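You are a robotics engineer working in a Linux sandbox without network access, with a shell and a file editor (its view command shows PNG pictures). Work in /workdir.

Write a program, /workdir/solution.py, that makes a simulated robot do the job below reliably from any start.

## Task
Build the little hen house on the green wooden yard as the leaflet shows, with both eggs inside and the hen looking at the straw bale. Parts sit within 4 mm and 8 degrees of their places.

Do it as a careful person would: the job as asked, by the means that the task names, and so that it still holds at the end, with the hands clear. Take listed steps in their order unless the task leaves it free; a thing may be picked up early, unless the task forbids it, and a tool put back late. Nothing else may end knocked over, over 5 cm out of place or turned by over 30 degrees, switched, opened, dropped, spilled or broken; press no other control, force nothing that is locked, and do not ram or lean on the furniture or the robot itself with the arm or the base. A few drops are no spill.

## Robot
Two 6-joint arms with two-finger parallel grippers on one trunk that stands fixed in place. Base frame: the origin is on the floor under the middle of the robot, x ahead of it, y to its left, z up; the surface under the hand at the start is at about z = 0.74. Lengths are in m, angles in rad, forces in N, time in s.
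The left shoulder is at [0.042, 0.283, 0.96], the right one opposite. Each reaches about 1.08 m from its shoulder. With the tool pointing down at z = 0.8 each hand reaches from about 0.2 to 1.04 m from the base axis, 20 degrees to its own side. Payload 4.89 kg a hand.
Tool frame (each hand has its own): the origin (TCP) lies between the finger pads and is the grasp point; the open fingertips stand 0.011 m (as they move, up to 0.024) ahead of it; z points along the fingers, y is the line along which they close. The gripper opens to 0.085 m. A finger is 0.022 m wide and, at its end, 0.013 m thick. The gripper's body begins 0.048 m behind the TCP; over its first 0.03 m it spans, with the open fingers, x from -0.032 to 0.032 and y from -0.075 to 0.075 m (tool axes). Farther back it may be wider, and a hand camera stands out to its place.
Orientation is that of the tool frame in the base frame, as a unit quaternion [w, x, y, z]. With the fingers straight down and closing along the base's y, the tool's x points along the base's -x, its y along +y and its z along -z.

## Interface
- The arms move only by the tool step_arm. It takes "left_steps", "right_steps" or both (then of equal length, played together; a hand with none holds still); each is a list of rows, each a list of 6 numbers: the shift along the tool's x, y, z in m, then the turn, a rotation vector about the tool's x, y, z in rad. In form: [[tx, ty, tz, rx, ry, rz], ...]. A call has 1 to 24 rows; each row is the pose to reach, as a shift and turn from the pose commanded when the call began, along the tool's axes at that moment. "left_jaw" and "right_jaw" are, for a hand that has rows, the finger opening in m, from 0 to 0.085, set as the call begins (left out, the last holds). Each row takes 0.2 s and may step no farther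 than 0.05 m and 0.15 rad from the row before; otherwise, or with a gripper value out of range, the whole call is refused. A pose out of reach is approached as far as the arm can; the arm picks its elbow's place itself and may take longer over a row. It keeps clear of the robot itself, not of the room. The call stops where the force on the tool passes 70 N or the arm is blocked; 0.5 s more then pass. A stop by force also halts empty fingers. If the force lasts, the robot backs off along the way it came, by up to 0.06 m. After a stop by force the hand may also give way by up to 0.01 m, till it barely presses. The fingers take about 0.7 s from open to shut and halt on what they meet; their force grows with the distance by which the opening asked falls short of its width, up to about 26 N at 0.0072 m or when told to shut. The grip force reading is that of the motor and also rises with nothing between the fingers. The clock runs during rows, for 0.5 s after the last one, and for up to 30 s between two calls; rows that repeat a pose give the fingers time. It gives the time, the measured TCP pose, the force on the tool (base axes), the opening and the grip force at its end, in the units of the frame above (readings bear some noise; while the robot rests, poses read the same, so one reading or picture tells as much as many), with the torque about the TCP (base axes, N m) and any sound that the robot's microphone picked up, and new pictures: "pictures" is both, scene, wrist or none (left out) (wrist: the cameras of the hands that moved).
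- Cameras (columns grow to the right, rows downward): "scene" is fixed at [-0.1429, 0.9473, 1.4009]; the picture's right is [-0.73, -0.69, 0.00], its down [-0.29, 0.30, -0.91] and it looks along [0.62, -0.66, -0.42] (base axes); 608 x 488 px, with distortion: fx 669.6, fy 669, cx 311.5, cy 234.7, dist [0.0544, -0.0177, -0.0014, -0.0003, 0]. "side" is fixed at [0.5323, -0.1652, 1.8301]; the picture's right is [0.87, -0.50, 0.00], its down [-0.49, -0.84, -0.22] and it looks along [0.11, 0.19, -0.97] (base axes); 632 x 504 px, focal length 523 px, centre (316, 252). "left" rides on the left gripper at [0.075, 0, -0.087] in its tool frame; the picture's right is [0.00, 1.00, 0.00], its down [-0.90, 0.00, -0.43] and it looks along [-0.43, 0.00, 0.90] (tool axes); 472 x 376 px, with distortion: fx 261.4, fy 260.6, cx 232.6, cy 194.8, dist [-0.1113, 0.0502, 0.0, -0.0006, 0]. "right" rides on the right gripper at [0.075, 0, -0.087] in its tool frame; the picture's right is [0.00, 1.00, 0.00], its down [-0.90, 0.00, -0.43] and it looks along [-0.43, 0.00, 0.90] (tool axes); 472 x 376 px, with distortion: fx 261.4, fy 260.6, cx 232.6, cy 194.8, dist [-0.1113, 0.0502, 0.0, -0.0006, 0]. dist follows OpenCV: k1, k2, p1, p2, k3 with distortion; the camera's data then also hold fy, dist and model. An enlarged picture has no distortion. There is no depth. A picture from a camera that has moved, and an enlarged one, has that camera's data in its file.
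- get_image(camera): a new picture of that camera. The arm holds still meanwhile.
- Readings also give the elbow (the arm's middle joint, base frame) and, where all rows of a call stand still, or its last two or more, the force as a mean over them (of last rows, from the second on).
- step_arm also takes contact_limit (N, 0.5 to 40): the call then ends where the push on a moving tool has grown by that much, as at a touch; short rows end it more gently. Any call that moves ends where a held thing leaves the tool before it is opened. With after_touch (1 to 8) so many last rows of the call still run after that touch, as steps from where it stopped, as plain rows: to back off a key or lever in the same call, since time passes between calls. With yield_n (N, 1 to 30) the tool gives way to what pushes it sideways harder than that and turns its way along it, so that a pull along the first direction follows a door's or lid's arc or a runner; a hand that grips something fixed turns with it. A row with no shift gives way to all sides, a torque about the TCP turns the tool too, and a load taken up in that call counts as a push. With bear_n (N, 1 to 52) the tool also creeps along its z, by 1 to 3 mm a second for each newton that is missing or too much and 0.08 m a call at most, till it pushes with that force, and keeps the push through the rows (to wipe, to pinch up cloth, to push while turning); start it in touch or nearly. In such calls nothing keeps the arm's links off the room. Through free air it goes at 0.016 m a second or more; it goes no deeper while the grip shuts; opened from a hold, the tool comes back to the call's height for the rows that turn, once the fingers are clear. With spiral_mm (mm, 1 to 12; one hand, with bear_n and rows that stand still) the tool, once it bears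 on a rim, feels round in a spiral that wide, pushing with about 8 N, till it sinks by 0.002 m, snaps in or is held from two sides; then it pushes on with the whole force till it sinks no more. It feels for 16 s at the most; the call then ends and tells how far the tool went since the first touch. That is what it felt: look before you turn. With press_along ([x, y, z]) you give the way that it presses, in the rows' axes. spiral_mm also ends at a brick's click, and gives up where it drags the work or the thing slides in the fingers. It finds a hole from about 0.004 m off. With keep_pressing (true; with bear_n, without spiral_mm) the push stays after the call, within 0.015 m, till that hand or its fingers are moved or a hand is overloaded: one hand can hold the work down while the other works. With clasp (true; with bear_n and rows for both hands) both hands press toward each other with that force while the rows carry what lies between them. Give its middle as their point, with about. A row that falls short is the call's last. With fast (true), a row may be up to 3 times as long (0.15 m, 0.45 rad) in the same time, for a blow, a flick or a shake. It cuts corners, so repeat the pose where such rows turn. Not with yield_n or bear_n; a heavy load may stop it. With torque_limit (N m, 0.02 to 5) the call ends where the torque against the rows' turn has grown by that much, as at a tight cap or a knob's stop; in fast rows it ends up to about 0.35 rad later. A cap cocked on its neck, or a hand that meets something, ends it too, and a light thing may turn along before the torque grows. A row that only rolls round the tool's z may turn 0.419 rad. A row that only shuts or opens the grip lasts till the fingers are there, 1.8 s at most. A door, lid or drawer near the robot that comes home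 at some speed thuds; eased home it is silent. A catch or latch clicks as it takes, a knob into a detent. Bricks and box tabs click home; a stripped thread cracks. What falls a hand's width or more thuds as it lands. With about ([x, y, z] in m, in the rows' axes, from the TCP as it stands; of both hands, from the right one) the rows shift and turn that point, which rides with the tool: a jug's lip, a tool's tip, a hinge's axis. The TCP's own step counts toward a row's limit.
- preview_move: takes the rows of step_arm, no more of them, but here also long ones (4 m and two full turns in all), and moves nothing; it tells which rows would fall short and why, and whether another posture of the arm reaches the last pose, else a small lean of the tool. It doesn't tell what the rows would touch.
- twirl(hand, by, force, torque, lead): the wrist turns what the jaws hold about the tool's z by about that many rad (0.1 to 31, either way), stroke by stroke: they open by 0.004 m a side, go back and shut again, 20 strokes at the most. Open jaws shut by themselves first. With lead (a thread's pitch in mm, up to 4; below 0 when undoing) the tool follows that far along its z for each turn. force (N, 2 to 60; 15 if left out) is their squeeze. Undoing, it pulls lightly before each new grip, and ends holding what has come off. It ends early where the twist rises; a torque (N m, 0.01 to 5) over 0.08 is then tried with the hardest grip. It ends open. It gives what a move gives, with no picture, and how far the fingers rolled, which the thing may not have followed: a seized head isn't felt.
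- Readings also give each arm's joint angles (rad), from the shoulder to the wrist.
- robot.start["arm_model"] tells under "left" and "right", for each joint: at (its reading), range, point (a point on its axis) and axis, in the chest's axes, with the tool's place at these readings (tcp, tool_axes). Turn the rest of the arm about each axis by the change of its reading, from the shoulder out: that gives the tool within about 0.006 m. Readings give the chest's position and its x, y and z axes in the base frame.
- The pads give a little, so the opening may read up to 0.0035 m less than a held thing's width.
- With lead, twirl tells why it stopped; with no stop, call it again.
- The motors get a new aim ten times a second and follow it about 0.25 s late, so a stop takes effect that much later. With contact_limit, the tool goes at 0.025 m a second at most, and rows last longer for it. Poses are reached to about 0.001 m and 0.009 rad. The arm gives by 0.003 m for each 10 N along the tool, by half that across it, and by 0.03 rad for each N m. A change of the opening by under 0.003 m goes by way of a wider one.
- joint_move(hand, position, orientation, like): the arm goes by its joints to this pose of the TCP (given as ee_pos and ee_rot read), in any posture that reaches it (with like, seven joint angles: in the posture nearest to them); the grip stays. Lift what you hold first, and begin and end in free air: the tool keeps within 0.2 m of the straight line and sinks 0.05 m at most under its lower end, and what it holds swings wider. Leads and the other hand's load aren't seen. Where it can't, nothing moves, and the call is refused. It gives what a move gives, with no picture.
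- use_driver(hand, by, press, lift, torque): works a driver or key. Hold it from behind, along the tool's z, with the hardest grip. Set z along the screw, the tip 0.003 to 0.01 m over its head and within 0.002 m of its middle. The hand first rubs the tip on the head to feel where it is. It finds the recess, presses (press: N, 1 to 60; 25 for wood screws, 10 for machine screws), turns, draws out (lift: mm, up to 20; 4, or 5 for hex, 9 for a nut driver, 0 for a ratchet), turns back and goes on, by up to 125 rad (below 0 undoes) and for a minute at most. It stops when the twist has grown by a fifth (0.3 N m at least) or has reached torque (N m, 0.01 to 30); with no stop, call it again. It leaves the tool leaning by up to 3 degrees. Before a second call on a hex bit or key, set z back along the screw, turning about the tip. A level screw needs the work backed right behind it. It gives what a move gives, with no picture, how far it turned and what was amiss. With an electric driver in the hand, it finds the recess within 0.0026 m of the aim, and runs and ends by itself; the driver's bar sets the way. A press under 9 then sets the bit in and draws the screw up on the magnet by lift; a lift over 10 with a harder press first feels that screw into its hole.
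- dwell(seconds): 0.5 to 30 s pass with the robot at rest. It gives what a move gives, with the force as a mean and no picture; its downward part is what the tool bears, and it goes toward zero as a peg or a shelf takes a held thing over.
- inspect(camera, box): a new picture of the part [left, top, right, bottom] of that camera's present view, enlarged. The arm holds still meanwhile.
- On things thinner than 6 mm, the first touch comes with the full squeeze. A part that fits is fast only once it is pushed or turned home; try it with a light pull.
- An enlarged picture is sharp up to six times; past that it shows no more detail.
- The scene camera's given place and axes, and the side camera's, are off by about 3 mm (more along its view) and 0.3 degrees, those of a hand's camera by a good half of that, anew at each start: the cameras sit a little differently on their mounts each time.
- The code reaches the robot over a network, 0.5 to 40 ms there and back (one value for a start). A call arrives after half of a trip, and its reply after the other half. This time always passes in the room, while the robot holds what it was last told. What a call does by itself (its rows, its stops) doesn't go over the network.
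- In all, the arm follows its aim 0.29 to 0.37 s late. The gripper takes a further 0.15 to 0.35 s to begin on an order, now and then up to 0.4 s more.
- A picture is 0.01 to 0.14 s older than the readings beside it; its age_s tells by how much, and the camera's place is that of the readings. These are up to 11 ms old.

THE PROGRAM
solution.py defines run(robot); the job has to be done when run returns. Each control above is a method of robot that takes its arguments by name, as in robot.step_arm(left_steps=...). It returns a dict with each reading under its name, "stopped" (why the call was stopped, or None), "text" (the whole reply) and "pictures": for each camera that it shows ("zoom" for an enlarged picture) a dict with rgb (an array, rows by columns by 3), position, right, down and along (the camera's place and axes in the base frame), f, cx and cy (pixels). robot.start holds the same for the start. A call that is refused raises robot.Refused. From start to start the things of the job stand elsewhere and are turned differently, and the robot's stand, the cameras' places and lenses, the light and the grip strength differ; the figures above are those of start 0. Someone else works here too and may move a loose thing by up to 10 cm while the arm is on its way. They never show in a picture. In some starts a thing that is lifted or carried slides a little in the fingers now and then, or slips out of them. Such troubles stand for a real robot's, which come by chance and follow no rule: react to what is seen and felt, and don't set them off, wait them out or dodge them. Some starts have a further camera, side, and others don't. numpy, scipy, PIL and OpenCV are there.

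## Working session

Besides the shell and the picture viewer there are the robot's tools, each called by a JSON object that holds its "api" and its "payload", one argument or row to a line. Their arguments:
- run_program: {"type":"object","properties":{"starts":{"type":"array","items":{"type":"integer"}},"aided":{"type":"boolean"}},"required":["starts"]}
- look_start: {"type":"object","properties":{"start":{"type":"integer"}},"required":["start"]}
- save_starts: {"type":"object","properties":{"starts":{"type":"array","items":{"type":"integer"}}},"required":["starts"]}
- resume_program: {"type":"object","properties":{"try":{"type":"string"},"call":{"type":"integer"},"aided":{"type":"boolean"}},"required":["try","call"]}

Start 0 reads:
clock: 0.0
left_ee_pos: [0.637, 0.2093, 1.0345]
left_ee_rot: [0.0, 0.0, 1.0, 0.0]
left_ft_force: [0.7, 0.4, 0.6]
left_ft_torque: [-0.01, 0.0, 0.01]
left_width: 0.0852
left_grip_force: 0.2
left_joint angles: [0.131, 0.283, 0.0, 1.524, 1.806, 1.571, 0.131]
left_elbow: [0.1791, 0.3985, 1.3713]
right_ee_pos: [0.5304, -0.1812, 1.0307]
right_ee_rot: [0.0, 0.0, 1.0, 0.0]
right_ft_force: [0.2, -0.5, -0.4]
right_ft_torque: [-0.02, -0.02, 0.01]
right_width: 0.0852
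right_grip_force: 0.1
right_joint angles: [0.213, 0.08, 0.0, 1.777, 1.857, 1.571, 0.213]
right_elbow: [0.0931, -0.4072, 1.3836]
chest position: [-0.0001, 0.0001, 0.96]
chest axes: [[1.0, 0.0, 0.0], [0.0, 1.0, 0.0], [0.0, 0.0, 1.0]]
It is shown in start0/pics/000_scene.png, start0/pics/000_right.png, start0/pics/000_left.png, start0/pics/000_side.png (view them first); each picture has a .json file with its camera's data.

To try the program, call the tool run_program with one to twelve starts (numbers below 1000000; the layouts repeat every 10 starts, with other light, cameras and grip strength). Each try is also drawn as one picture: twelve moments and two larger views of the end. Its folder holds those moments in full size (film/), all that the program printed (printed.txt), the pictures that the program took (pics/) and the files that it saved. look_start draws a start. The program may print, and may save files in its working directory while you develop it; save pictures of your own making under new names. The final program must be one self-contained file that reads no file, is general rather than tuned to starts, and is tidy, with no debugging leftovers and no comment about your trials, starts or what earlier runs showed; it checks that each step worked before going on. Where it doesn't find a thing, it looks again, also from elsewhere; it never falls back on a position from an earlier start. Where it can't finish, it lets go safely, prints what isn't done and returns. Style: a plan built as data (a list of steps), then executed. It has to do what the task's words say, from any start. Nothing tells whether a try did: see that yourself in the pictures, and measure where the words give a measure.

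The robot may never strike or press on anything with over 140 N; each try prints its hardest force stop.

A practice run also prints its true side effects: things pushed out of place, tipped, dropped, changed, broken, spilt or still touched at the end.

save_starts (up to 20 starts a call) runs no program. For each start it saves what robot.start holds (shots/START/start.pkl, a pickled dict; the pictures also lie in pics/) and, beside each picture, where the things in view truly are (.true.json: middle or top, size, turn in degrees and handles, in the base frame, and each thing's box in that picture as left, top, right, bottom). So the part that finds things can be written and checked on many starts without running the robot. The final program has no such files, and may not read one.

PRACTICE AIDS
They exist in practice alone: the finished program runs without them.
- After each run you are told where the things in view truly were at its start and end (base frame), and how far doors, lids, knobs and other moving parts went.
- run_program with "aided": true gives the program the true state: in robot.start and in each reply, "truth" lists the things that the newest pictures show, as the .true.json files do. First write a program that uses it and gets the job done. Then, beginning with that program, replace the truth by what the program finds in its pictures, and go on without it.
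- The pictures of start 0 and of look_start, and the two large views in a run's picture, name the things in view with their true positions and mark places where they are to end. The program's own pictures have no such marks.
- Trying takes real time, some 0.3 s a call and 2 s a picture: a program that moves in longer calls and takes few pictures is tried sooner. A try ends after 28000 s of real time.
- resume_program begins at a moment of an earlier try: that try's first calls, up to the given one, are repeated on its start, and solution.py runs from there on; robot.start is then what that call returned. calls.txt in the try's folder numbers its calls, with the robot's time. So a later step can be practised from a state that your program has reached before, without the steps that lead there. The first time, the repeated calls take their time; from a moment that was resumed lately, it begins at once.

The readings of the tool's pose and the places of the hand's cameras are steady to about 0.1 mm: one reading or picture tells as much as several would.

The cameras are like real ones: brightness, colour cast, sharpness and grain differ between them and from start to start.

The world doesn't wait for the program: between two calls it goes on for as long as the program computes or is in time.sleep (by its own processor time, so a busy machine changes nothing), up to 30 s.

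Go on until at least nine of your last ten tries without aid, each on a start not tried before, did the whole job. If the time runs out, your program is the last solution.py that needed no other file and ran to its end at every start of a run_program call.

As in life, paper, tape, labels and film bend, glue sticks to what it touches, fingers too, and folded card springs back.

```bash
cd /workdir; ls -laR . | head -50; nproc; free -g; python3 -c "import sys, numpy, scipy, cv2, PIL; print(sys.version, numpy.__version__, scipy.__version__, cv2.__version__, PIL.__version__)"
```

```text
.:
total 16
drwxr-xr-x  4 agent agent 4096 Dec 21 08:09 .
drwxr-xr-x 22 root  root  4096 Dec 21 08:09 ..
drwxr-xr-x  2 agent agent 4096 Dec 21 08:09 pics
drwxr-xr-x  3 agent agent 4096 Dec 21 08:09 start0

./pics:
total 8
drwxr-xr-x 2 agent agent 4096 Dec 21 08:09 .
drwxr-xr-x 4 agent agent 4096 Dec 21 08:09 ..

./start0:
total 12
drwxr-xr-x 3 agent agent 4096 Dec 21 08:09 .
drwxr-xr-x 4 agent agent 4096 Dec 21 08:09 ..
drwxr-xr-x 2 agent agent 4096 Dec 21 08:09 pics

./start0/pics:
total 1428
drwxr-xr-x 2 agent agent   4096 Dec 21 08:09 .
drwxr-xr-x 3 agent agent   4096 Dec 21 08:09 ..
-rw-r--r-- 1 agent agent    270 Jan  1  1970 000_left.json
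-rw-r--r-- 1 agent agent 237278 Jan  1  1970 000_left.png
-rw-r--r-- 1 agent agent    273 Jan  1  1970 000_right.json
-rw-r--r-- 1 agent agent 250363 Jan  1  1970 000_right.png
-rw-r--r-- 1 agent agent    277 Jan  1  1970 000_scene.json
-rw-r--r-- 1 agent agent 446524 Jan  1  1970 000_scene.png
-rw-r--r-- 1 agent agent    197 Jan  1  1970 000_side.json
-rw-r--r-- 1 agent agent 491696 Jan  1  1970 000_side.png
2
               total        used        free      shared  buff/cache   available
Mem:               3           0           3           0           0           3
Swap:              0           0           0
3.13.15 (main, Aug  5 2026, 12:25:43) [GCC 15.3.0] 2.3.5 1.16.1 4.12.0 12.3.0
```

View /workdir/start0/pics/000_scene.png

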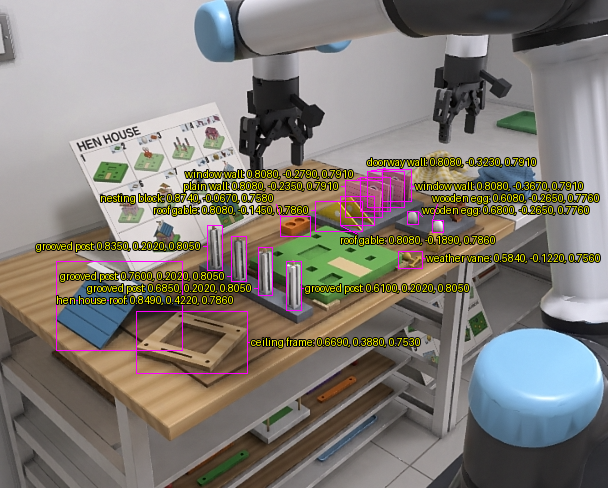

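View /workdir/start0/pics/000_right.png

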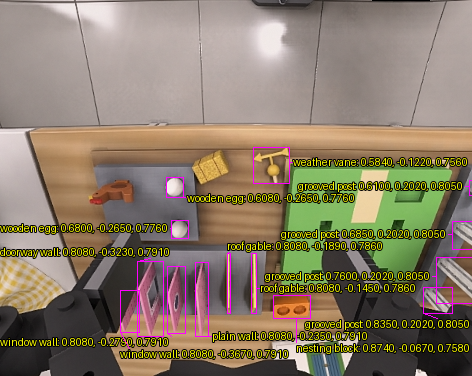

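View /workdir/start0/pics/000_left.png

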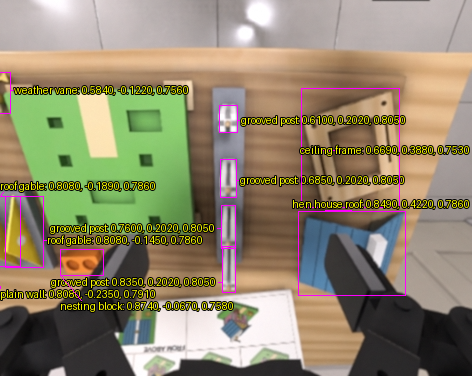

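View /workdir/start0/pics/000_side.png

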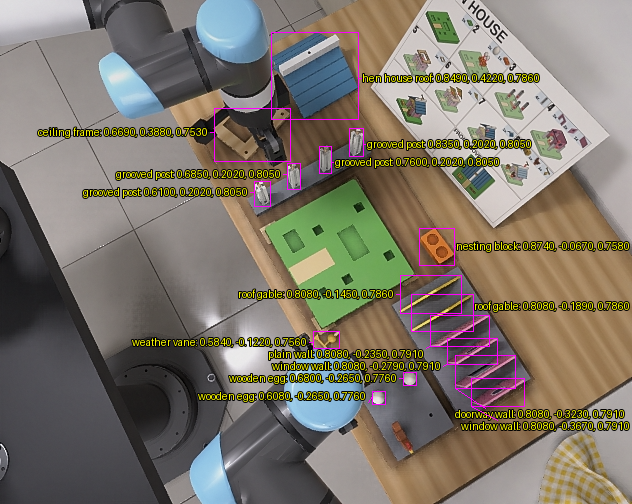

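{"api": "save_starts", "payload": {
  "starts": [0,1,2,3,4,5,6,7,8,9,10,11,12,13,14,15,16,17,18,19]
}}

```text
shots/0: start.pkl, pics/000_scene.true.json, pics/000_right.true.json, pics/000_left.true.json, pics/000_side.true.json
shots/1: start.pkl, pics/000_scene.true.json, pics/000_right.true.json, pics/000_left.true.json, pics/000_side.true.json
shots/2: start.pkl, pics/000_scene.true.json, pics/000_right.true.json, pics/000_left.true.json, pics/000_side.true.json
shots/3: start.pkl, pics/000_scene.true.json, pics/000_right.true.json, pics/000_left.true.json, pics/000_side.true.json
shots/4: start.pkl, pics/000_scene.true.json, pics/000_right.true.json, pics/000_left.true.json, pics/000_side.true.json
shots/5: start.pkl, pics/000_scene.true.json, pics/000_right.true.json, pics/000_left.true.json, pics/000_side.true.json
shots/6: start.pkl, pics/000_scene.true.json, pics/000_right.true.json, pics/000_left.true.json, pics/000_side.true.json
shots/7: start.pkl, pics/000_scene.true.json, pics/000_right.true.json, pics/000_left.true.json, pics/000_side.true.json
shots/8: start.pkl, pics/000_scene.true.json, pics/000_right.true.json, pics/000_left.true.json, pics/000_side.true.json
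shots/9: start.pkl, pics/000_scene.true.json, pics/000_right.true.json, pics/000_left.true.json, pics/000_side.true.json
shots/10: start.pkl, pics/000_scene.true.json, pics/000_right.true.json, pics/000_left.true.json, pics/000_side.true.json
shots/11: start.pkl, pics/000_scene.true.json, pics/000_right.true.json, pics/000_left.true.json, pics/000_side.true.json
shots/12: start.pkl, pics/000_scene.true.json, pics/000_right.true.json, pics/000_left.true.json, pics/000_side.true.json
shots/13: start.pkl, pics/000_scene.true.json, pics/000_right.true.json, pics/000_left.true.json, pics/000_side.true.json
shots/14: start.pkl, pics/000_scene.true.json, pics/000_right.true.json, pics/000_left.true.json, pics/000_side.true.json
shots/15: start.pkl, pics/000_scene.true.json, pics/000_right.true.json, pics/000_left.true.json, pics/000_side.true.json
shots/16: start.pkl, pics/000_scene.true.json, pics/000_right.true.json, pics/000_left.true.json, pics/000_side.true.json
shots/17: start.pkl, pics/000_scene.true.json, pics/000_right.true.json, pics/000_left.true.json, pics/000_side.true.json
shots/18: start.pkl, pics/000_scene.true.json, pics/000_right.true.json, pics/000_left.true.json, pics/000_side.true.json
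shots/19: start.pkl, pics/000_scene.true.json, pics/000_right.true.json, pics/000_left.true.json, pics/000_side.true.json
```

```bash
cd /workdir; cat start0/pics/*.json; ls -R shots | head -40; cat shots/0/pics/*scene*.true.json
```

```text
{"position": [0.5623, 0.2094, 1.1213], "right": [-0.0001, 1.0, 0.0008], "down": [0.903, -0.0002, 0.4297], "along": [0.4297, 0.0008, -0.903], "f": 261.4, "cx": 232.6, "cy": 194.8, "fy": 260.6, "dist": [-0.1113, 0.0502, 0.0, -0.0006, 0], "model": "radial", "age_s": 0.043}{"position": [0.4549, -0.1812, 1.1191], "right": [-0.0002, 1.0, 0.0009], "down": [0.9029, -0.0002, 0.4298], "along": [0.4298, 0.0009, -0.9029], "f": 261.4, "cx": 232.6, "cy": 194.8, "fy": 260.6, "dist": [-0.1113, 0.0502, 0.0, -0.0006, 0], "model": "radial", "age_s": 0.034}{"position": [-0.1429, 0.9473, 1.4009], "right": [-0.727, -0.6867, 0.0], "down": [-0.2879, 0.3048, -0.9079], "along": [0.6234, -0.66, -0.4193], "f": 669.6, "cx": 311.5, "cy": 234.7, "fy": 669.0, "dist": [0.0544, -0.0177, -0.0014, -0.0003, 0], "model": "radial", "age_s": 0.027}{"position": [0.5323, -0.1652, 1.8301], "right": [0.8655, -0.5008, 0.0], "down": [-0.4883, -0.8439, -0.222], "along": [0.1112, 0.1922, -0.975], "f": 523.4, "cx": 316.0, "cy": 252.0, "age_s": 0.027}shots:
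0
1
10
11
12
13
14
15
16
17
18
19
2
3
4
5
6
7
8
9

shots/0:
pics
start.pkl

shots/0/pics:
000_left.json
000_left.png
000_left.true.json
000_right.json
000_right.png
000_right.true.json
000_scene.json
000_scene.png
000_scene.true.json
000_side.json
000_side.png
000_side.true.json

{"time_s": 0.0, "things": [{"name": "grooved post", "centre": [0.61, 0.202, 0.805], "size": [0.018, 0.018, 0.107], "yaw": -90.0, "tilt": 0, "foot_top_z": [0.752, 0.859], "box": [286, 261, 301, 310]}, {"name": "grooved post", "centre": [0.685, 0.202, 0.805], "size": [0.018, 0.018, 0.107], "yaw": -90.0, "tilt": 0, "foot_top_z": [0.752, 0.859], "box": [258, 247, 272, 295]}, {"name": "grooved post", "centre": [0.76, 0.202, 0.805], "size": [0.018, 0.018, 0.107], "yaw": -90.0, "tilt": 0, "foot_top_z": [0.752, 0.859], "box": [231, 236, 246, 281]}, {"name": "grooved post", "centre": [0.835, 0.202, 0.805], "size": [0.018, 0.018, 0.107], "yaw": -90.0, "tilt": 0, "foot_top_z": [0.752, 0.859], "box": [207, 225, 222, 270]}, {"name": "plain wall", "centre": [0.808, -0.235, 0.791], "size": [0.11, 0.004, 0.079], "yaw": 0.0, "tilt": 2, "foot_top_z": [0.752, 0.831], "box": [345, 180, 382, 217]}, {"name": "window wall", "centre": [0.808, -0.279, 0.791], "size": [0.09, 0.004, 0.079], "yaw": 0.0, "tilt": 2, "foot_top_z": [0.752, 0.831], "box": [360, 177, 390, 211]}, {"name": "doorway wall", "centre": [0.808, -0.323, 0.791], "size": [0.11, 0.004, 0.079], "yaw": 0.0, "tilt": 3, "foot_top_z": [0.752, 0.831], "box": [367, 171, 404, 207]}, {"name": "window wall", "centre": [0.808, -0.367, 0.791], "size": [0.09, 0.004, 0.079], "yaw": 0.0, "tilt": 2, "foot_top_z": [0.752, 0.831], "box": [382, 169, 411, 201]}, {"name": "ceiling frame", "centre": [0.669, 0.388, 0.753], "size": [0.144, 0.124, 0.01], "yaw": 20.0, "tilt": 0, "foot_top_z":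 [0.748, 0.758], "box": [136, 311, 247, 373]}, {"name": "roof gable", "centre": [0.808, -0.145, 0.786], "size": [0.148, 0.004, 0.059], "yaw": 0.0, "tilt": 0, "foot_top_z": [0.757, 0.816], "box": [315, 201, 362, 231]}, {"name": "roof gable", "centre": [0.808, -0.189, 0.786], "size": [0.148, 0.004, 0.059], "yaw": 0.0, "tilt": 0, "foot_top_z": [0.757, 0.816], "box": [340, 196, 374, 225]}, {"name": "hen house roof", "centre": [0.849, 0.422, 0.786], "size": [0.176, 0.144, 0.083], "yaw": 92.0, "tilt": 3, "foot_top_z": [0.74, 0.831], "box": [56, 261, 182, 350]}, {"name": "weather vane", "centre": [0.584, -0.122, 0.756], "size": [0.052, 0.018, 0.049], "yaw": -77.0, "tilt": 105, "foot_top_z": [0.74, 0.771], "box": [398, 251, 422, 268]}, {"name": "nesting block", "centre": [0.874, -0.067, 0.758], "size": [0.068, 0.038, 0.02], "yaw": 94.0, "tilt": 0, "foot_top_z": [0.748, 0.768], "box": [280, 216, 310, 236]}, {"name": "wooden egg", "centre": [0.68, -0.265, 0.776], "size": [0.025, 0.025, 0.032], "yaw": -90.0, "tilt": 0, "foot_top_z": [0.76, 0.792], "box": [407, 211, 418, 224]}, {"name": "wooden egg", "centre": [0.608, -0.265, 0.776], "size": [0.025, 0.025, 0.032], "yaw": -90.0, "tilt": 0, "foot_top_z": [0.76, 0.792], "box": [432, 220, 443, 232]}]}
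```

```bash
cd /workdir; python3 -c "
import pickle,json,glob
d=pickle.load(open('shots/0/start.pkl','rb'))
for k,v in d.items():
    if k=='pictures':
        for c,p in v.items(): print(c,{a:(b if a!='rgb' else b.shape) for a,b in p.items()})
    else: print(k,repr(v))
for s in range(10):
    print('---',s, sorted(pickle.load(open(f'shots/{s}/start.pkl','rb'))['pictures']))
    seen=set()
    for f in glob.glob(f'shots/{s}/pics/*.true.json'):
        for t in json.load(open(f))['things']:
            key=(t['name'],tuple(t.get('centre',[])))
            if key in seen: continue
            seen.add(key); t.pop('box'); 
            print(t['name'],t['centre'],t['size'],t['yaw'],t['tilt'],t['foot_top_z'], {k:v for k,v in t.items() if k not in('name','centre','size','yaw','tilt','foot_top_z')} or '')
" > /tmp/o.txt; head -90 /tmp/o.txt
```

```text
stopped None
text 'clock: 0.0\nleft_ee_pos: [0.637, 0.2093, 1.0345]\nleft_ee_rot: [0.0, 0.0, 1.0, 0.0]\nleft_ft_force: [0.7, 0.4, 0.6]\nleft_ft_torque: [-0.01, 0.0, 0.01]\nleft_width: 0.0852\nleft_grip_force: 0.2\nleft_joint angles: [0.131, 0.283, 0.0, 1.524, 1.806, 1.571, 0.131]\nleft_elbow: [0.1791, 0.3985, 1.3713]\nright_ee_pos: [0.5304, -0.1812, 1.0307]\nright_ee_rot: [0.0, 0.0, 1.0, 0.0]\nright_ft_force: [0.2, -0.5, -0.4]\nright_ft_torque: [-0.02, -0.02, 0.01]\nright_width: 0.0852\nright_grip_force: 0.1\nright_joint angles: [0.213, 0.08, 0.0, 1.777, 1.857, 1.571, 0.213]\nright_elbow: [0.0931, -0.4072, 1.3836]\nchest position: [-0.0001, 0.0001, 0.96]\nchest axes: [[1.0, 0.0, 0.0], [0.0, 1.0, 0.0], [0.0, 0.0, 1.0]]'
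clock 0.0
left_ee_pos [0.637, 0.2093, 1.0345]
left_ee_rot [0.0, 0.0, 1.0, 0.0]
left_ft_force [0.7, 0.4, 0.6]
left_ft_torque [-0.01, 0.0, 0.01]
left_width 0.0852
left_grip_force 0.2
left_joint angles [0.131, 0.283, 0.0, 1.524, 1.806, 1.571, 0.131]
left_elbow [0.1791, 0.3985, 1.3713]
right_ee_pos [0.5304, -0.1812, 1.0307]
right_ee_rot [0.0, 0.0, 1.0, 0.0]
right_ft_force [0.2, -0.5, -0.4]
right_ft_torque [-0.02, -0.02, 0.01]
right_width 0.0852
right_grip_force 0.1
right_joint angles [0.213, 0.08, 0.0, 1.777, 1.857, 1.571, 0.213]
right_elbow [0.0931, -0.4072, 1.3836]
chest position [-0.0001, 0.0001, 0.96]
chest axes [[1.0, 0.0, 0.0], [0.0, 1.0, 0.0], [0.0, 0.0, 1.0]]
scene {'position': array([-0.1429,  0.9473,  1.4009]), 'right': array([-0.727 , -0.6867,  0.    ]), 'down': array([-0.2879,  0.3048, -0.9079]), 'along': array([ 0.6234, -0.66  , -0.4193]), 'f': 669.6, 'cx': 311.5, 'cy': 234.7, 'fy': 669.0, 'dist': array([ 0.0544, -0.0177, -0.0014, -0.0003,  0.    ]), 'model': 'radial', 'age_s': 0.027, 'rgb': (488, 608, 3)}
right {'position': array([ 0.4549, -0.1812,  1.1191]), 'right': array([-2.e-04,  1.e+00,  9.e-04]), 'down': array([ 9.029e-01, -2.000e-04,  4.298e-01]), 'along': array([ 4.298e-01,  9.000e-04, -9.029e-01]), 'f': 261.4, 'cx': 232.6, 'cy': 194.8, 'fy': 260.6, 'dist': array([-0.1113,  0.0502,  0.    , -0.0006,  0.    ]), 'model': 'radial', 'age_s': 0.034, 'rgb': (376, 472, 3)}
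left {'position': array([0.5623, 0.2094, 1.1213]), 'right': array([-1.e-04,  1.e+00,  8.e-04]), 'down': array([ 9.030e-01, -2.000e-04,  4.297e-01]), 'along': array([ 4.297e-01,  8.000e-04, -9.030e-01]), 'f': 261.4, 'cx': 232.6, 'cy': 194.8, 'fy': 260.6, 'dist': array([-0.1113,  0.0502,  0.    , -0.0006,  0.    ]), 'model': 'radial', 'age_s': 0.043, 'rgb': (376, 472, 3)}
side {'position': array([ 0.5323, -0.1652,  1.8301]), 'right': array([ 0.8655, -0.5008,  0.    ]), 'down': array([-0.4883, -0.8439, -0.222 ]), 'along': array([ 0.1112,  0.1922, -0.975 ]), 'f': 523.4, 'cx': 316.0, 'cy': 252.0, 'age_s': 0.027, 'rgb': (504, 632, 3)}
arm_model {'left': {'at': [0.1302, 0.28239, 0.0, 1.52455, 1.80694, 1.5708, 0.1302], 'range': [[-2.96706, 2.96706], [-1.65806, 1.95477], [0.0, 0.0], [0.03491, 2.86234], [-1.15192, 4.76475], [-2.96706, 2.96706], [-3.05433, 3.05433]], 'point': [[0.06, 0.42, 0.0], [0.0421, 0.2832, 0.0], [0.0421, 0.2832, 0.0], [0.1765, 0.3977, 0.4082], [0.5544, 0.3482, 0.3165], [0.538, 0.2223, 0.3165], [0.6371, 0.2093, 0.2165]], 'axis': [[0.0, 0.0, -1.0], [0.1298, 0.9915, 0.0], [0.0, 0.0, 0.0], [0.1298, 0.9915, 0.0], [-0.1298, -0.9915, 0.0], [0.9915, -0.1298, 0.0], [0.0, 0.0001, 1.0]], 'slides': [False, False, False, False, False, False, False], 'tcp': [0.6371, 0.2093, 0.0744], 'tool_axes': [[-1.0, 0.0, 0.0], [0.0, 1.0, -0.0001], [0.0, -0.0001, -1.0]]}, 'right': {'at': [0.2131, 0.08081, 0.0, 1.7764, 1.8572, 1.5708, 0.2131], 'range': [[-2.96706, 2.96706], [-1.65806, 1.95477], [0.0, 0.0], [0.03491, 2.86234], [-1.15192, 4.76475], [-2.96706, 2.96706], [-3.05433, 3.05433]], 'point': [[0.06, -0.42, 0.0], [0.0308, -0.2851, 0.0], [0.0308, -0.2851, 0.0], [0.0921, -0.4059, 0.4236], [0.4596, -0.3264, 0.3129], [0.4327, -0.2022, 0.3129], [0.5305, -0.1811, 0.2129]], 'axis': [[0.0,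 0.0, 1.0], [-0.2115, 0.9774, 0.0], [0.0, 0.0, 0.0], [-0.2115, 0.9774, 0.0], [0.2115, -0.9774, 0.0], [-0.9774, -0.2115, 0.0], [0.0, 0.0, -1.0]], 'slides': [False, False, False, False, False, False, False], 'tcp': [0.5305, -0.1811, 0.0708], 'tool_axes': [[-1.0, 0.0, 0.0], [0.0, 1.0, 0.0], [0.0, 0.0, -1.0]]}}
--- 0 ['left', 'right', 'scene', 'side']
grooved post [0.61, 0.202, 0.805] [0.018, 0.018, 0.107] -90.0 0 [0.752, 0.859] 
grooved post [0.685, 0.202, 0.805] [0.018, 0.018, 0.107] -90.0 0 [0.752, 0.859] 
grooved post [0.76, 0.202, 0.805] [0.018, 0.018, 0.107] -90.0 0 [0.752, 0.859] 
grooved post [0.835, 0.202, 0.805] [0.018, 0.018, 0.107] -90.0 0 [0.752, 0.859] 
plain wall [0.808, -0.235, 0.791] [0.11, 0.004, 0.079] 0.0 2 [0.752, 0.831] 
window wall [0.808, -0.279, 0.791] [0.09, 0.004, 0.079] 0.0 2 [0.752, 0.831] 
doorway wall [0.808, -0.323, 0.791] [0.11, 0.004, 0.079] 0.0 3 [0.752, 0.831] 
window wall [0.808, -0.367, 0.791] [0.09, 0.004, 0.079] 0.0 2 [0.752, 0.831] 
ceiling frame [0.669, 0.388, 0.753] [0.144, 0.124, 0.01] 20.0 0 [0.748, 0.758] 
roof gable [0.808, -0.145, 0.786] [0.148, 0.004, 0.059] 0.0 0 [0.757, 0.816] 
roof gable [0.808, -0.189, 0.786] [0.148, 0.004, 0.059] 0.0 0 [0.757, 0.816] 
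hen house roof [0.849, 0.422, 0.786] [0.176, 0.144, 0.083] 92.0 3 [0.74, 0.831] 
weather vane [0.584, -0.122, 0.756] [0.052, 0.018, 0.049] -77.0 105 [0.74, 0.771] 
nesting block [0.874, -0.067, 0.758] [0.068, 0.038, 0.02] 94.0 0 [0.748, 0.768] 
wooden egg [0.68, -0.265, 0.776] [0.025, 0.025, 0.032] -90.0 0 [0.76, 0.792] 
wooden egg [0.608, -0.265, 0.776] [0.025, 0.025, 0.032] -90.0 0 [0.76, 0.792] 
--- 1 ['left', 'right', 'scene', 'side']
grooved post [0.66, 0.252, 0.805] [0.018, 0.018, 0.107] -90.0 0 [0.752, 0.859] 
grooved post [0.735, 0.252, 0.805] [0.018, 0.018, 0.107] -90.0 0 [0.752, 0.859] 
grooved post [0.81, 0.252, 0.805] [0.018, 0.018, 0.107] -90.0 0 [0.752, 0.859] 
grooved post [0.885, 0.252, 0.805] [0.018, 0.018, 0.107] -90.0 0 [0.752, 0.859] 
plain wall [0.858, -0.185, 0.791] [0.11, 0.004, 0.079] 0.0 2 [0.752, 0.831] 
window wall [0.858, -0.229, 0.791] [0.09, 0.004, 0.079] 0.0 2 [0.752, 0.831] 
doorway wall [0.858, -0.273, 0.791] [0.11, 0.004, 0.079] 0.0 3 [0.752, 0.831] 
window wall [0.858, -0.317, 0.791] [0.09, 0.004, 0.079] 0.0 2 [0.752, 0.831] Traceback (most recent call last):
  File "<string>", line 15, in <module>
    seen.add(key); t.pop('box');
                   ~~~~~^^^^^^^
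KeyError: 'box'
```

```bash
cd /workdir; mkdir -p v; python3 -c "
from PIL import Image
import os
for name,cam in (('a','scene'),('b','side')):
  for h in range(2):
    W=Image.new('RGB',(632*3,504*2))
    for i in range(5+(1 if h==0 else 0)):
        s=h*5+i if i<5 else 10
        f=f'shots/{s}/pics/000_{cam}.png'
        if os.path.exists(f): W.paste(Image.open(f),((i%3)*632,(i//3)*504))
    W.save(f'v/{cam}{h}.png')
"; ls shots/*/pics/*side.png | wc -l
```

```text
20
```

```bash
cd /workdir; python3 -c "
import pickle,json,glob
for s in list(range(10))+[10,11]:
    d=pickle.load(open(f'shots/{s}/start.pkl','rb'))
    print('---',s, d['left_ee_pos'],d['right_ee_pos'],d['chest position'],d['left_ee_rot'],d['right_ee_rot'], d['pictures']['scene']['position'], d['pictures'].get('side',{}).get('position'))
    seen=set()
    for f in sorted(glob.glob(f'shots/{s}/pics/*.true.json')):
        for t in json.load(open(f))['things']:
            key=(t['name'],tuple(t.get('centre',[])))
            if key in seen: continue
            seen.add(key); t.pop('box',0); 
            print(t['name'],t['centre'],t['size'],t['yaw'],t['tilt'],t['foot_top_z'], {k:v for k,v in t.items() if k not in('name','centre','size','yaw','tilt','foot_top_z')} or '')
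"
```

```text
--- 0 [0.637, 0.2093, 1.0345] [0.5304, -0.1812, 1.0307] [-0.0001, 0.0001, 0.96] [0.0, 0.0, 1.0, 0.0] [0.0, 0.0, 1.0, 0.0] [-0.1429  0.9473  1.4009] [ 0.5323 -0.1652  1.8301]
grooved post [0.61, 0.202, 0.805] [0.018, 0.018, 0.107] -90.0 0 [0.752, 0.859] 
grooved post [0.685, 0.202, 0.805] [0.018, 0.018, 0.107] -90.0 0 [0.752, 0.859] 
grooved post [0.76, 0.202, 0.805] [0.018, 0.018, 0.107] -90.0 0 [0.752, 0.859] 
grooved post [0.835, 0.202, 0.805] [0.018, 0.018, 0.107] -90.0 0 [0.752, 0.859] 
plain wall [0.808, -0.235, 0.791] [0.11, 0.004, 0.079] 0.0 2 [0.752, 0.831] 
window wall [0.808, -0.279, 0.791] [0.09, 0.004, 0.079] 0.0 2 [0.752, 0.831] 
doorway wall [0.808, -0.323, 0.791] [0.11, 0.004, 0.079] 0.0 3 [0.752, 0.831] 
window wall [0.808, -0.367, 0.791] [0.09, 0.004, 0.079] 0.0 2 [0.752, 0.831] 
ceiling frame [0.669, 0.388, 0.753] [0.144, 0.124, 0.01] 20.0 0 [0.748, 0.758] 
roof gable [0.808, -0.145, 0.786] [0.148, 0.004, 0.059] 0.0 0 [0.757, 0.816] 
roof gable [0.808, -0.189, 0.786] [0.148, 0.004, 0.059] 0.0 0 [0.757, 0.816] 
hen house roof [0.849, 0.422, 0.786] [0.176, 0.144, 0.083] 92.0 3 [0.74, 0.831] 
weather vane [0.584, -0.122, 0.756] [0.052, 0.018, 0.049] -77.0 105 [0.74, 0.771] 
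nesting block [0.874, -0.067, 0.758] [0.068, 0.038, 0.02] 94.0 0 [0.748, 0.768] 
wooden egg [0.68, -0.265, 0.776] [0.025, 0.025, 0.032] -90.0 0 [0.76, 0.792] 
wooden egg [0.608, -0.265, 0.776] [0.025, 0.025, 0.032] -90.0 0 [0.76, 0.792] 
--- 1 [0.608, 0.2527, 1.0567] [0.5273, -0.1896, 1.0729] [0.0, 0.0003, 0.96] [0.0, 0.0, 1.0, 0.0] [0.0, 0.0, 1.0, 0.0] [ 0.1331 -0.7034  1.1478] [0.5143 0.0258 1.8841]
grooved post [0.66, 0.252, 0.805] [0.018, 0.018, 0.107] -90.0 0 [0.752, 0.859] 
grooved post [0.735, 0.252, 0.805] [0.018, 0.018, 0.107] -90.0 0 [0.752, 0.859] 
grooved post [0.81, 0.252, 0.805] [0.018, 0.018, 0.107] -90.0 0 [0.752, 0.859] 
grooved post [0.885, 0.252, 0.805] [0.018, 0.018, 0.107] -90.0 0 [0.752, 0.859] 
plain wall [0.858, -0.185, 0.791] [0.11, 0.004, 0.079] 0.0 2 [0.752, 0.831] 
window wall [0.858, -0.229, 0.791] [0.09, 0.004, 0.079] 0.0 2 [0.752, 0.831] 
doorway wall [0.858, -0.273, 0.791] [0.11, 0.004, 0.079] 0.0 3 [0.752, 0.831] 
window wall [0.858, -0.317, 0.791] [0.09, 0.004, 0.079] 0.0 2 [0.752, 0.831] 
ceiling frame [0.684, 0.44, 0.753] [0.144, 0.124, 0.01] -27.0 0 [0.748, 0.758] 
roof gable [0.858, -0.095, 0.786] [0.148, 0.004, 0.059] 0.0 0 [0.757, 0.816] 
roof gable [0.858, -0.139, 0.786] [0.148, 0.004, 0.059] 0.0 0 [0.757, 0.816] 
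hen house roof [0.925, 0.434, 0.786] [0.176, 0.144, 0.083] -93.0 3 [0.74, 0.831] 
weather vane [0.603, -0.202, 0.765] [0.052, 0.018, 0.049] -147.0 0 [0.74, 0.789] 
nesting block [0.787, -0.394, 0.75] [0.068, 0.038, 0.02] 22.0 0 [0.74, 0.76] 
wooden egg [0.73, -0.215, 0.776] [0.025, 0.025, 0.032] -90.0 0 [0.76, 0.792] 
wooden egg [0.658, -0.215, 0.776] [0.025, 0.025, 0.032] -90.0 0 [0.76, 0.792] 
--- 2 [0.5577, 0.2524, 1.0061] [0.6429, -0.2027, 1.0526] [-0.0001, 0.0, 0.96] [0.0, 0.0, 1.0, 0.0] [0.0, 0.0, 1.0, 0.0] [ 0.1111 -0.5763  1.1623] [0.8093 0.1355 1.8524]
grooved post [0.56, 0.302, 0.805] [0.018, 0.018, 0.107] -90.0 0 [0.752, 0.859] 
grooved post [0.635, 0.302, 0.805] [0.018, 0.018, 0.107] -90.0 0 [0.752, 0.859] 
grooved post [0.71, 0.302, 0.805] [0.018, 0.018, 0.107] -90.0 0 [0.752, 0.859] 
grooved post [0.785, 0.302, 0.805] [0.018, 0.018, 0.107] -90.0 0 [0.752, 0.859] 
plain wall [0.758, -0.135, 0.791] [0.11, 0.004, 0.079] 0.0 2 [0.752, 0.831] 
window wall [0.758, -0.179, 0.791] [0.09, 0.004, 0.079] 0.0 2 [0.752, 0.831] 
doorway wall [0.758, -0.223, 0.791] [0.11, 0.004, 0.079] 0.0 3 [0.752, 0.831] 
window wall [0.758, -0.267, 0.791] [0.09, 0.004, 0.079] 0.0 2 [0.752, 0.831] 
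ceiling frame [0.572, 0.497, 0.753] [0.144, 0.124, 0.01] 65.0 0 [0.748, 0.758] 
roof gable [0.758, -0.045, 0.786] [0.148, 0.004, 0.059] 0.0 0 [0.757, 0.816] 
roof gable [0.758, -0.089, 0.786] [0.148, 0.004, 0.059] 0.0 0 [0.757, 0.816] 
hen house roof [0.795, 0.533, 0.786] [0.176, 0.144, 0.083] 14.0 3 [0.74, 0.831] 
weather vane [0.664, -0.214, 0.77] [0.052, 0.018, 0.049] -92.0 31 [0.74, 0.8] 
nesting block [0.849, 0.058, 0.758] [0.068, 0.038, 0.02] -140.0 0 [0.748, 0.768] 
wooden egg [0.63, -0.165, 0.776] [0.025, 0.025, 0.032] -90.0 0 [0.76, 0.792] 
wooden egg [0.558, -0.165, 0.776] [0.025, 0.025, 0.032] -90.0 0 [0.76, 0.792] 
--- 3 [0.5469, 0.2879, 1.0819] [0.5751, -0.2252, 1.0876] [-0.0001, 0.0, 0.9599] [0.0, 0.0, 1.0, 0.0] [0.0, 0.0, 1.0, 0.0] [ 0.2468 -0.7829  1.0958] [0.4077 0.0045 1.878 ]
grooved post [0.51, 0.302, 0.805] [0.018, 0.018, 0.107] -90.0 0 [0.752, 0.859] 
grooved post [0.585, 0.302, 0.805] [0.018, 0.018, 0.107] -90.0 0 [0.752, 0.859] 
grooved post [0.66, 0.302, 0.805] [0.018, 0.018, 0.107] -90.0 0 [0.752, 0.859] 
grooved post [0.735, 0.302, 0.805] [0.018, 0.018, 0.107] -90.0 0 [0.752, 0.859] 
plain wall [0.708, -0.135, 0.791] [0.11, 0.004, 0.079] 0.0 2 [0.752, 0.831] 
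window wall [0.708, -0.179, 0.791] [0.09, 0.004, 0.079] 0.0 2 [0.752, 0.831] 
doorway wall [0.708, -0.223, 0.791] [0.11, 0.004, 0.079] 0.0 2 [0.752, 0.831] 
window wall [0.708, -0.267, 0.791] [0.09, 0.004, 0.079] 0.0 2 [0.752, 0.831] 
ceiling frame [0.538, 0.507, 0.753] [0.144, 0.124, 0.01] 8.0 0 [0.748, 0.758] 
roof gable [0.708, -0.045, 0.786] [0.148, 0.004, 0.059] 0.0 0 [0.757, 0.816] 
roof gable [0.708, -0.089, 0.786] [0.148, 0.004, 0.059] 0.0 0 [0.757, 0.816] 
hen house roof [0.769, 0.485, 0.786] [0.176, 0.144, 0.083] 56.0 3 [0.74, 0.831] 
weather vane [0.807, -0.261, 0.751] [0.052, 0.018, 0.049] -133.0 67 [0.721, 0.782] 
nesting block [0.509, -0.344, 0.75] [0.068, 0.038, 0.02] -160.0 0 [0.74, 0.76] 
wooden egg [0.58, -0.165, 0.776] [0.025, 0.025, 0.032] -90.0 0 [0.76, 0.792] 
wooden egg [0.508, -0.165, 0.776] [0.025, 0.025, 0.032] -90.0 0 [0.76, 0.792] 
--- 4 [0.6301, 0.2172, 1.0098] [0.6115, -0.334, 1.0701] [-0.0, 0.0, 0.96] [0.0, 0.0, 1.0, 0.0] [0.0, 0.0, 1.0, 0.0] [ 0.1899 -1.1806  1.1715] [ 0.4991 -0.115   1.8965]
grooved post [0.61, 0.202, 0.805] [0.018, 0.018, 0.107] -90.0 0 [0.752, 0.859] 
grooved post [0.685, 0.202, 0.805] [0.018, 0.018, 0.107] -90.0 0 [0.752, 0.859] 
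grooved post [0.76, 0.202, 0.805] [0.018, 0.018, 0.107] -90.0 0 [0.752, 0.859] 
grooved post [0.835, 0.202, 0.805] [0.018, 0.018, 0.107] -90.0 0 [0.752, 0.859] 
plain wall [0.808, -0.234, 0.791] [0.11, 0.004, 0.079] 0.0 2 [0.752, 0.831] 
window wall [0.808, -0.278, 0.791] [0.09, 0.004, 0.079] 0.0 2 [0.752, 0.831] 
doorway wall [0.808, -0.322, 0.791] [0.11, 0.004, 0.079] 0.0 3 [0.752, 0.831] 
window wall [0.808, -0.366, 0.791] [0.09, 0.004, 0.079] 0.0 2 [0.752, 0.831] 
ceiling frame [0.667, 0.339, 0.753] [0.144, 0.124, 0.01] -95.0 0 [0.748, 0.758] 
roof gable [0.808, -0.145, 0.786] [0.148, 0.004, 0.059] 0.0 0 [0.757, 0.816] 
roof gable [0.808, -0.189, 0.786] [0.148, 0.004, 0.059] 0.0 0 [0.757, 0.816] 
hen house roof [0.841, 0.404, 0.786] [0.176, 0.144, 0.083] 96.0 3 [0.74, 0.831] 
weather vane [0.908, -0.365, 0.751] [0.052, 0.018, 0.049] -151.0 68 [0.721, 0.78] 
nesting block [0.676, -0.151, 0.758] [0.068, 0.038, 0.02] 134.0 0 [0.748, 0.768] 
wooden egg [0.68, -0.265, 0.776] [0.025, 0.025, 0.032] -90.0 0 [0.76, 0.792] 
wooden egg [0.608, -0.265, 0.776] [0.025, 0.025, 0.032] -90.0 0 [0.76, 0.792] 
--- 5 [0.6629, 0.2405, 1.0609] [0.6022, -0.4305, 1.0586] [0.0, 0.0, 0.9601] [0.0, 0.0, 1.0, 0.0] [0.0, 0.0, 1.0, 0.0] [ 0.6147 -1.2416  1.3858] [ 0.5166 -0.1059  1.8482]
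grooved post [0.71, 0.152, 0.805] [0.018, 0.018, 0.107] -90.0 0 [0.752, 0.859] 
grooved post [0.785, 0.152, 0.805] [0.018, 0.018, 0.107] -90.0 0 [0.752, 0.859] 
grooved post [0.86, 0.152, 0.805] [0.018, 0.018, 0.107] -90.0 0 [0.752, 0.859] 
grooved post [0.935, 0.152, 0.805] [0.018, 0.018, 0.107] -90.0 0 [0.752, 0.859] 
plain wall [0.908, -0.285, 0.791] [0.11, 0.004, 0.079] 0.0 2 [0.752, 0.831] 
window wall [0.908, -0.329, 0.791] [0.09, 0.004, 0.079] 0.0 2 [0.752, 0.831] 
doorway wall [0.908, -0.373, 0.791] [0.11, 0.004, 0.079] 0.0 3 [0.752, 0.831] 
window wall [0.908, -0.417, 0.791] [0.09, 0.004, 0.079] 0.0 2 [0.752, 0.831] 
ceiling frame [0.73, 0.344, 0.753] [0.144, 0.124, 0.01] 75.0 0 [0.748, 0.758] 
roof gable [0.908, -0.195, 0.786] [0.148, 0.004, 0.059] 0.0 0 [0.757, 0.816] 
roof gable [0.908, -0.239, 0.786] [0.148, 0.004, 0.059] 0.0 0 [0.757, 0.816] 
hen house roof [0.958, 0.312, 0.786] [0.176, 0.144, 0.083] -169.0 3 [0.74, 0.831] 
weather vane [0.816, -0.451, 0.749] [0.052, 0.018, 0.049] 128.0 84 [0.731, 0.767] 
nesting block [0.78, -0.22, 0.758] [0.068, 0.038, 0.02] -90.0 0 [0.748, 0.768] 
wooden egg [0.78, -0.315, 0.776] [0.025, 0.025, 0.032] -90.0 0 [0.76, 0.792] 
wooden egg [0.708, -0.315, 0.776] [0.025, 0.025, 0.032] -90.0 0 [0.76, 0.792] 
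--- 6 [0.5777, 0.2871, 1.0096] [0.6601, -0.2736, 1.0595] [0.0002, 0.0001, 0.96] [0.0, 0.0, 1.0, 0.0] [0.0, 0.0, 1.0, 0.0] [ 0.0486 -0.5406  1.234 ] [ 0.3532 -0.0973  1.7859]
grooved post [0.56, 0.252, 0.805] [0.018, 0.018, 0.107] -90.0 0 [0.752, 0.859] 
grooved post [0.635, 0.252, 0.805] [0.018, 0.018, 0.107] -90.0 0 [0.752, 0.859] 
grooved post [0.71, 0.252, 0.805] [0.018, 0.018, 0.107] -90.0 0 [0.752, 0.859] 
grooved post [0.785, 0.252, 0.805] [0.018, 0.018, 0.107] -90.0 0 [0.752, 0.859] 
plain wall [0.758, -0.185, 0.791] [0.11, 0.004, 0.079] 0.0 2 [0.752, 0.831] 
window wall [0.758, -0.229, 0.791] [0.09, 0.004, 0.079] 0.0 2 [0.752, 0.831] 
doorway wall [0.758, -0.273, 0.791] [0.11, 0.004, 0.079] 0.0 3 [0.752, 0.831] 
window wall [0.758, -0.317, 0.791] [0.09, 0.004, 0.079] 0.0 2 [0.752, 0.831] 
ceiling frame [0.593, 0.431, 0.753] [0.144, 0.124, 0.01] -73.0 0 [0.748, 0.758] 
roof gable [0.758, -0.095, 0.786] [0.148, 0.004, 0.059] 0.0 0 [0.757, 0.816] 
roof gable [0.758, -0.139, 0.786] [0.148, 0.004, 0.059] 0.0 0 [0.757, 0.816] 
hen house roof [0.804, 0.441, 0.786] [0.176, 0.144, 0.083] 16.0 3 [0.74, 0.831] 
weather vane [0.598, -0.156, 0.756] [0.052, 0.018, 0.049] -68.0 105 [0.741, 0.77] 
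nesting block [0.858, 0.007, 0.757] [0.068, 0.038, 0.02] 59.0 12 [0.74, 0.773] 
wooden egg [0.63, -0.215, 0.776] [0.025, 0.025, 0.032] -90.0 0 [0.76, 0.792] 
wooden egg [0.558, -0.215, 0.776] [0.025, 0.025, 0.032] -90.0 0 [0.76, 0.792] 
--- 7 [0.5457, 0.1283, 1.0971] [0.6092, -0.3568, 1.0024] [-0.0002, -0.0001, 0.9601] [0.0, -0.001, 1.0, 0.0] [0.0, 0.0, 1.0, 0.0] [ 0.2616 -0.878   1.1438] [ 0.526  -0.0185  1.8749]
grooved post [0.71, 0.102, 0.805] [0.018, 0.018, 0.107] -90.0 0 [0.752, 0.859] 
grooved post [0.785, 0.102, 0.805] [0.018, 0.018, 0.107] -90.0 0 [0.752, 0.859] 
grooved post [0.86, 0.102, 0.805] [0.018, 0.018, 0.107] -90.0 0 [0.752, 0.859] 
grooved post [0.935, 0.102, 0.805] [0.018, 0.018, 0.107] -90.0 0 [0.752, 0.859] 
plain wall [0.908, -0.334, 0.791] [0.11, 0.004, 0.079] 0.0 2 [0.752, 0.831] 
window wall [0.908, -0.378, 0.791] [0.09, 0.004, 0.079] 0.0 2 [0.752, 0.831] 
doorway wall [0.908, -0.422, 0.791] [0.11, 0.004, 0.079] 0.0 3 [0.752, 0.831] 
window wall [0.908, -0.466, 0.791] [0.09, 0.004, 0.079] 0.0 2 [0.752, 0.831] 
ceiling frame [0.746, 0.289, 0.753] [0.144, 0.124, 0.01] 92.0 0 [0.748, 0.758] 
roof gable [0.908, -0.245, 0.786] [0.148, 0.004, 0.059] 0.0 0 [0.757, 0.816] 
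roof gable [0.908, -0.289, 0.786] [0.148, 0.004, 0.059] 0.0 0 [0.757, 0.816] 
hen house roof [0.953, 0.313, 0.786] [0.176, 0.144, 0.083] 65.0 3 [0.74, 0.831] 
weather vane [0.748, -0.304, 0.756] [0.052, 0.018, 0.049] -75.0 105 [0.741, 0.77] 
nesting block [0.778, -0.545, 0.75] [0.068, 0.038, 0.02] -95.0 0 [0.74, 0.76] 
wooden egg [0.78, -0.365, 0.776] [0.025, 0.025, 0.032] -90.0 0 [0.76, 0.792] 
wooden egg [0.708, -0.365, 0.776] [0.025, 0.025, 0.032] -90.0 0 [0.76, 0.792] 
--- 8 [0.5512, 0.1011, 1.0224] [0.6343, -0.3537, 1.0837] [-0.0002, 0.0001, 0.96] [0.0, 0.0, 1.0, 0.0] [0.001, -0.001, 1.0, -0.002] [ 0.3574 -0.8536  1.249 ] [ 0.5478 -0.0591  1.8447]
grooved post [0.61, 0.102, 0.805] [0.018, 0.018, 0.107] -90.0 0 [0.752, 0.859] 
grooved post [0.685, 0.102, 0.805] [0.018, 0.018, 0.107] -90.0 0 [0.752, 0.859] 
grooved post [0.76, 0.102, 0.805] [0.018, 0.018, 0.107] -90.0 0 [0.752, 0.859] 
grooved post [0.835, 0.102, 0.805] [0.018, 0.018, 0.107] -90.0 0 [0.752, 0.859] 
plain wall [0.808, -0.334, 0.791] [0.11, 0.004, 0.079] 0.0 2 [0.752, 0.831] 
window wall [0.808, -0.378, 0.791] [0.09, 0.004, 0.079] 0.0 2 [0.752, 0.831] 
doorway wall [0.808, -0.422, 0.791] [0.11, 0.004, 0.079] 0.0 2 [0.752, 0.831] 
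window wall [0.808, -0.466, 0.791] [0.09, 0.004, 0.079] 0.0 2 [0.752, 0.831] 
ceiling frame [0.638, 0.245, 0.753] [0.144, 0.124, 0.01] -90.0 0 [0.748, 0.758] 
roof gable [0.808, -0.245, 0.786] [0.148, 0.004, 0.059] 0.0 0 [0.757, 0.816] 
roof gable [0.808, -0.289, 0.786] [0.148, 0.004, 0.059] 0.0 0 [0.757, 0.816] 
hen house roof [0.864, 0.274, 0.789] [0.176, 0.144, 0.083] -70.0 5 [0.74, 0.838] 
weather vane [0.832, -0.179, 0.756] [0.052, 0.018, 0.049] -75.0 96 [0.74, 0.773] 
nesting block [0.932, -0.151, 0.75] [0.068, 0.038, 0.02] -78.0 0 [0.74, 0.76] 
wooden egg [0.68, -0.365, 0.776] [0.025, 0.025, 0.032] -90.0 0 [0.76, 0.792] 
wooden egg [0.608, -0.365, 0.776] [0.025, 0.025, 0.032] -90.0 0 [0.76, 0.792] 
--- 9 [0.6405, 0.3122, 0.9981] [0.5444, -0.1328, 1.1018] [-0.0, -0.0001, 0.9599] [0.0, 0.0, 1.0, 0.0] [0.0, 0.0, 1.0, 0.0] [-0.215  -0.8594  1.2185] [0.27   0.1503 1.8371]
grooved post [0.56, 0.302, 0.805] [0.018, 0.018, 0.107] -90.0 0 [0.752, 0.859] 
grooved post [0.635, 0.302, 0.805] [0.018, 0.018, 0.107] -90.0 0 [0.752, 0.859] 
grooved post [0.71, 0.302, 0.805] [0.018, 0.018, 0.107] -90.0 0 [0.752, 0.859] 
grooved post [0.785, 0.302, 0.805] [0.018, 0.018, 0.107] -90.0 0 [0.752, 0.859] 
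plain wall [0.758, -0.135, 0.791] [0.11, 0.004, 0.079] 0.0 2 [0.752, 0.831] 
window wall [0.758, -0.179, 0.791] [0.09, 0.004, 0.079] 0.0 2 [0.752, 0.831] 
doorway wall [0.758, -0.223, 0.791] [0.11, 0.004, 0.079] 0.0 2 [0.752, 0.831] 
window wall [0.758, -0.267, 0.791] [0.09, 0.004, 0.079] 0.0 2 [0.752, 0.831] 
ceiling frame [0.588, 0.445, 0.753] [0.144, 0.124, 0.01] -90.0 0 [0.748, 0.758] 
roof gable [0.758, -0.045, 0.786] [0.148, 0.004, 0.059] 0.0 0 [0.757, 0.816] 
roof gable [0.758, -0.089, 0.786] [0.148, 0.004, 0.059] 0.0 0 [0.757, 0.816] 
hen house roof [0.798, 0.446, 0.79] [0.176, 0.144, 0.083] 99.0 0 [0.748, 0.831] 
weather vane [0.506, -0.264, 0.765] [0.052, 0.018, 0.049] -45.0 0 [0.74, 0.789] 
nesting block [0.517, -0.09, 0.758] [0.068, 0.038, 0.02] -95.0 0 [0.748, 0.768] 
wooden egg [0.63, -0.165, 0.776] [0.025, 0.025, 0.032] -90.0 0 [0.76, 0.792] 
wooden egg [0.558, -0.165, 0.776] [0.025, 0.025, 0.032] -90.0 0 [0.76, 0.792] 
--- 10 [0.6007, 0.2139, 1.0262] [0.5867, -0.2053, 1.0975] [-0.0001, -0.0, 0.9601] [0.0, 0.0, 1.0, 0.0] [0.0, 0.0, 1.0, 0.0] [ 0.5638 -0.8382  1.1451] [ 6.9900e-01 -7.0000e-04  1.8668e+00]
grooved post [0.61, 0.202, 0.805] [0.018, 0.018, 0.107] -90.0 0 [0.752, 0.859] 
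grooved post [0.685, 0.202, 0.805] [0.018, 0.018, 0.107] -90.0 0 [0.752, 0.859] 
grooved post [0.76, 0.202, 0.805] [0.018, 0.018, 0.107] -90.0 0 [0.752, 0.859] 
grooved post [0.835, 0.202, 0.805] [0.018, 0.018, 0.107] -90.0 0 [0.752, 0.859] 
plain wall [0.808, -0.235, 0.791] [0.11, 0.004, 0.079] 0.0 2 [0.752, 0.831] 
window wall [0.808, -0.279, 0.791] [0.09, 0.004, 0.079] 0.0 2 [0.752, 0.831] 
doorway wall [0.808, -0.323, 0.791] [0.11, 0.004, 0.079] 0.0 3 [0.752, 0.831] 
window wall [0.808, -0.367, 0.791] [0.09, 0.004, 0.079] 0.0 2 [0.752, 0.831] 
ceiling frame [0.669, 0.388, 0.753] [0.144, 0.124, 0.01] 20.0 0 [0.748, 0.758] 
roof gable [0.808, -0.145, 0.786] [0.148, 0.004, 0.059] 0.0 0 [0.757, 0.816] 
roof gable [0.808, -0.189, 0.786] [0.148, 0.004, 0.059] 0.0 0 [0.757, 0.816] 
hen house roof [0.849, 0.422, 0.786] [0.176, 0.144, 0.083] 92.0 3 [0.74, 0.831] 
weather vane [0.584, -0.122, 0.756] [0.052, 0.018, 0.049] -77.0 105 [0.74, 0.771] 
nesting block [0.874, -0.067, 0.758] [0.068, 0.038, 0.02] 94.0 0 [0.748, 0.768] 
wooden egg [0.68, -0.265, 0.776] [0.025, 0.025, 0.032] -90.0 0 [0.76, 0.792] 
wooden egg [0.608, -0.265, 0.776] [0.025, 0.025, 0.032] -90.0 0 [0.76, 0.792] 
--- 11 [0.5376, 0.2602, 1.0237] [0.5315, -0.1784, 1.0962] [0.0001, 0.0001, 0.9599] [0.0, 0.0, 1.0, 0.0] [0.0, 0.0, 1.0, 0.0] [ 0.1835 -0.7506  1.1001] [0.5306 0.1829 1.8786]
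grooved post [0.66, 0.252, 0.805] [0.018, 0.018, 0.107] -90.0 0 [0.752, 0.859] 
grooved post [0.735, 0.252, 0.805] [0.018, 0.018, 0.107] -90.0 0 [0.752, 0.859] 
grooved post [0.81, 0.252, 0.805] [0.018, 0.018, 0.107] -90.0 0 [0.752, 0.859] 
grooved post [0.885, 0.252, 0.805] [0.018, 0.018, 0.107] -90.0 0 [0.752, 0.859] 
plain wall [0.858, -0.185, 0.791] [0.11, 0.004, 0.079] 0.0 2 [0.752, 0.831] 
window wall [0.858, -0.229, 0.791] [0.09, 0.004, 0.079] 0.0 2 [0.752, 0.831] 
doorway wall [0.858, -0.273, 0.791] [0.11, 0.004, 0.079] 0.0 3 [0.752, 0.831] 
window wall [0.858, -0.317, 0.791] [0.09, 0.004, 0.079] 0.0 2 [0.752, 0.831] 
ceiling frame [0.684, 0.44, 0.753] [0.144, 0.124, 0.01] -27.0 0 [0.748, 0.758] 
roof gable [0.858, -0.095, 0.786] [0.148, 0.004, 0.059] 0.0 0 [0.757, 0.816] 
roof gable [0.858, -0.139, 0.786] [0.148, 0.004, 0.059] 0.0 0 [0.757, 0.816] 
hen house roof [0.925, 0.434, 0.786] [0.176, 0.144, 0.083] -93.0 3 [0.74, 0.831] 
weather vane [0.603, -0.202, 0.765] [0.052, 0.018, 0.049] -147.0 0 [0.74, 0.789] 
nesting block [0.787, -0.394, 0.75] [0.068, 0.038, 0.02] 22.0 0 [0.74, 0.76] 
wooden egg [0.73, -0.215, 0.776] [0.025, 0.025, 0.032] -90.0 0 [0.76, 0.792] 
wooden egg [0.658, -0.215, 0.776] [0.025, 0.025, 0.032] -90.0 0 [0.76, 0.792] 
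```

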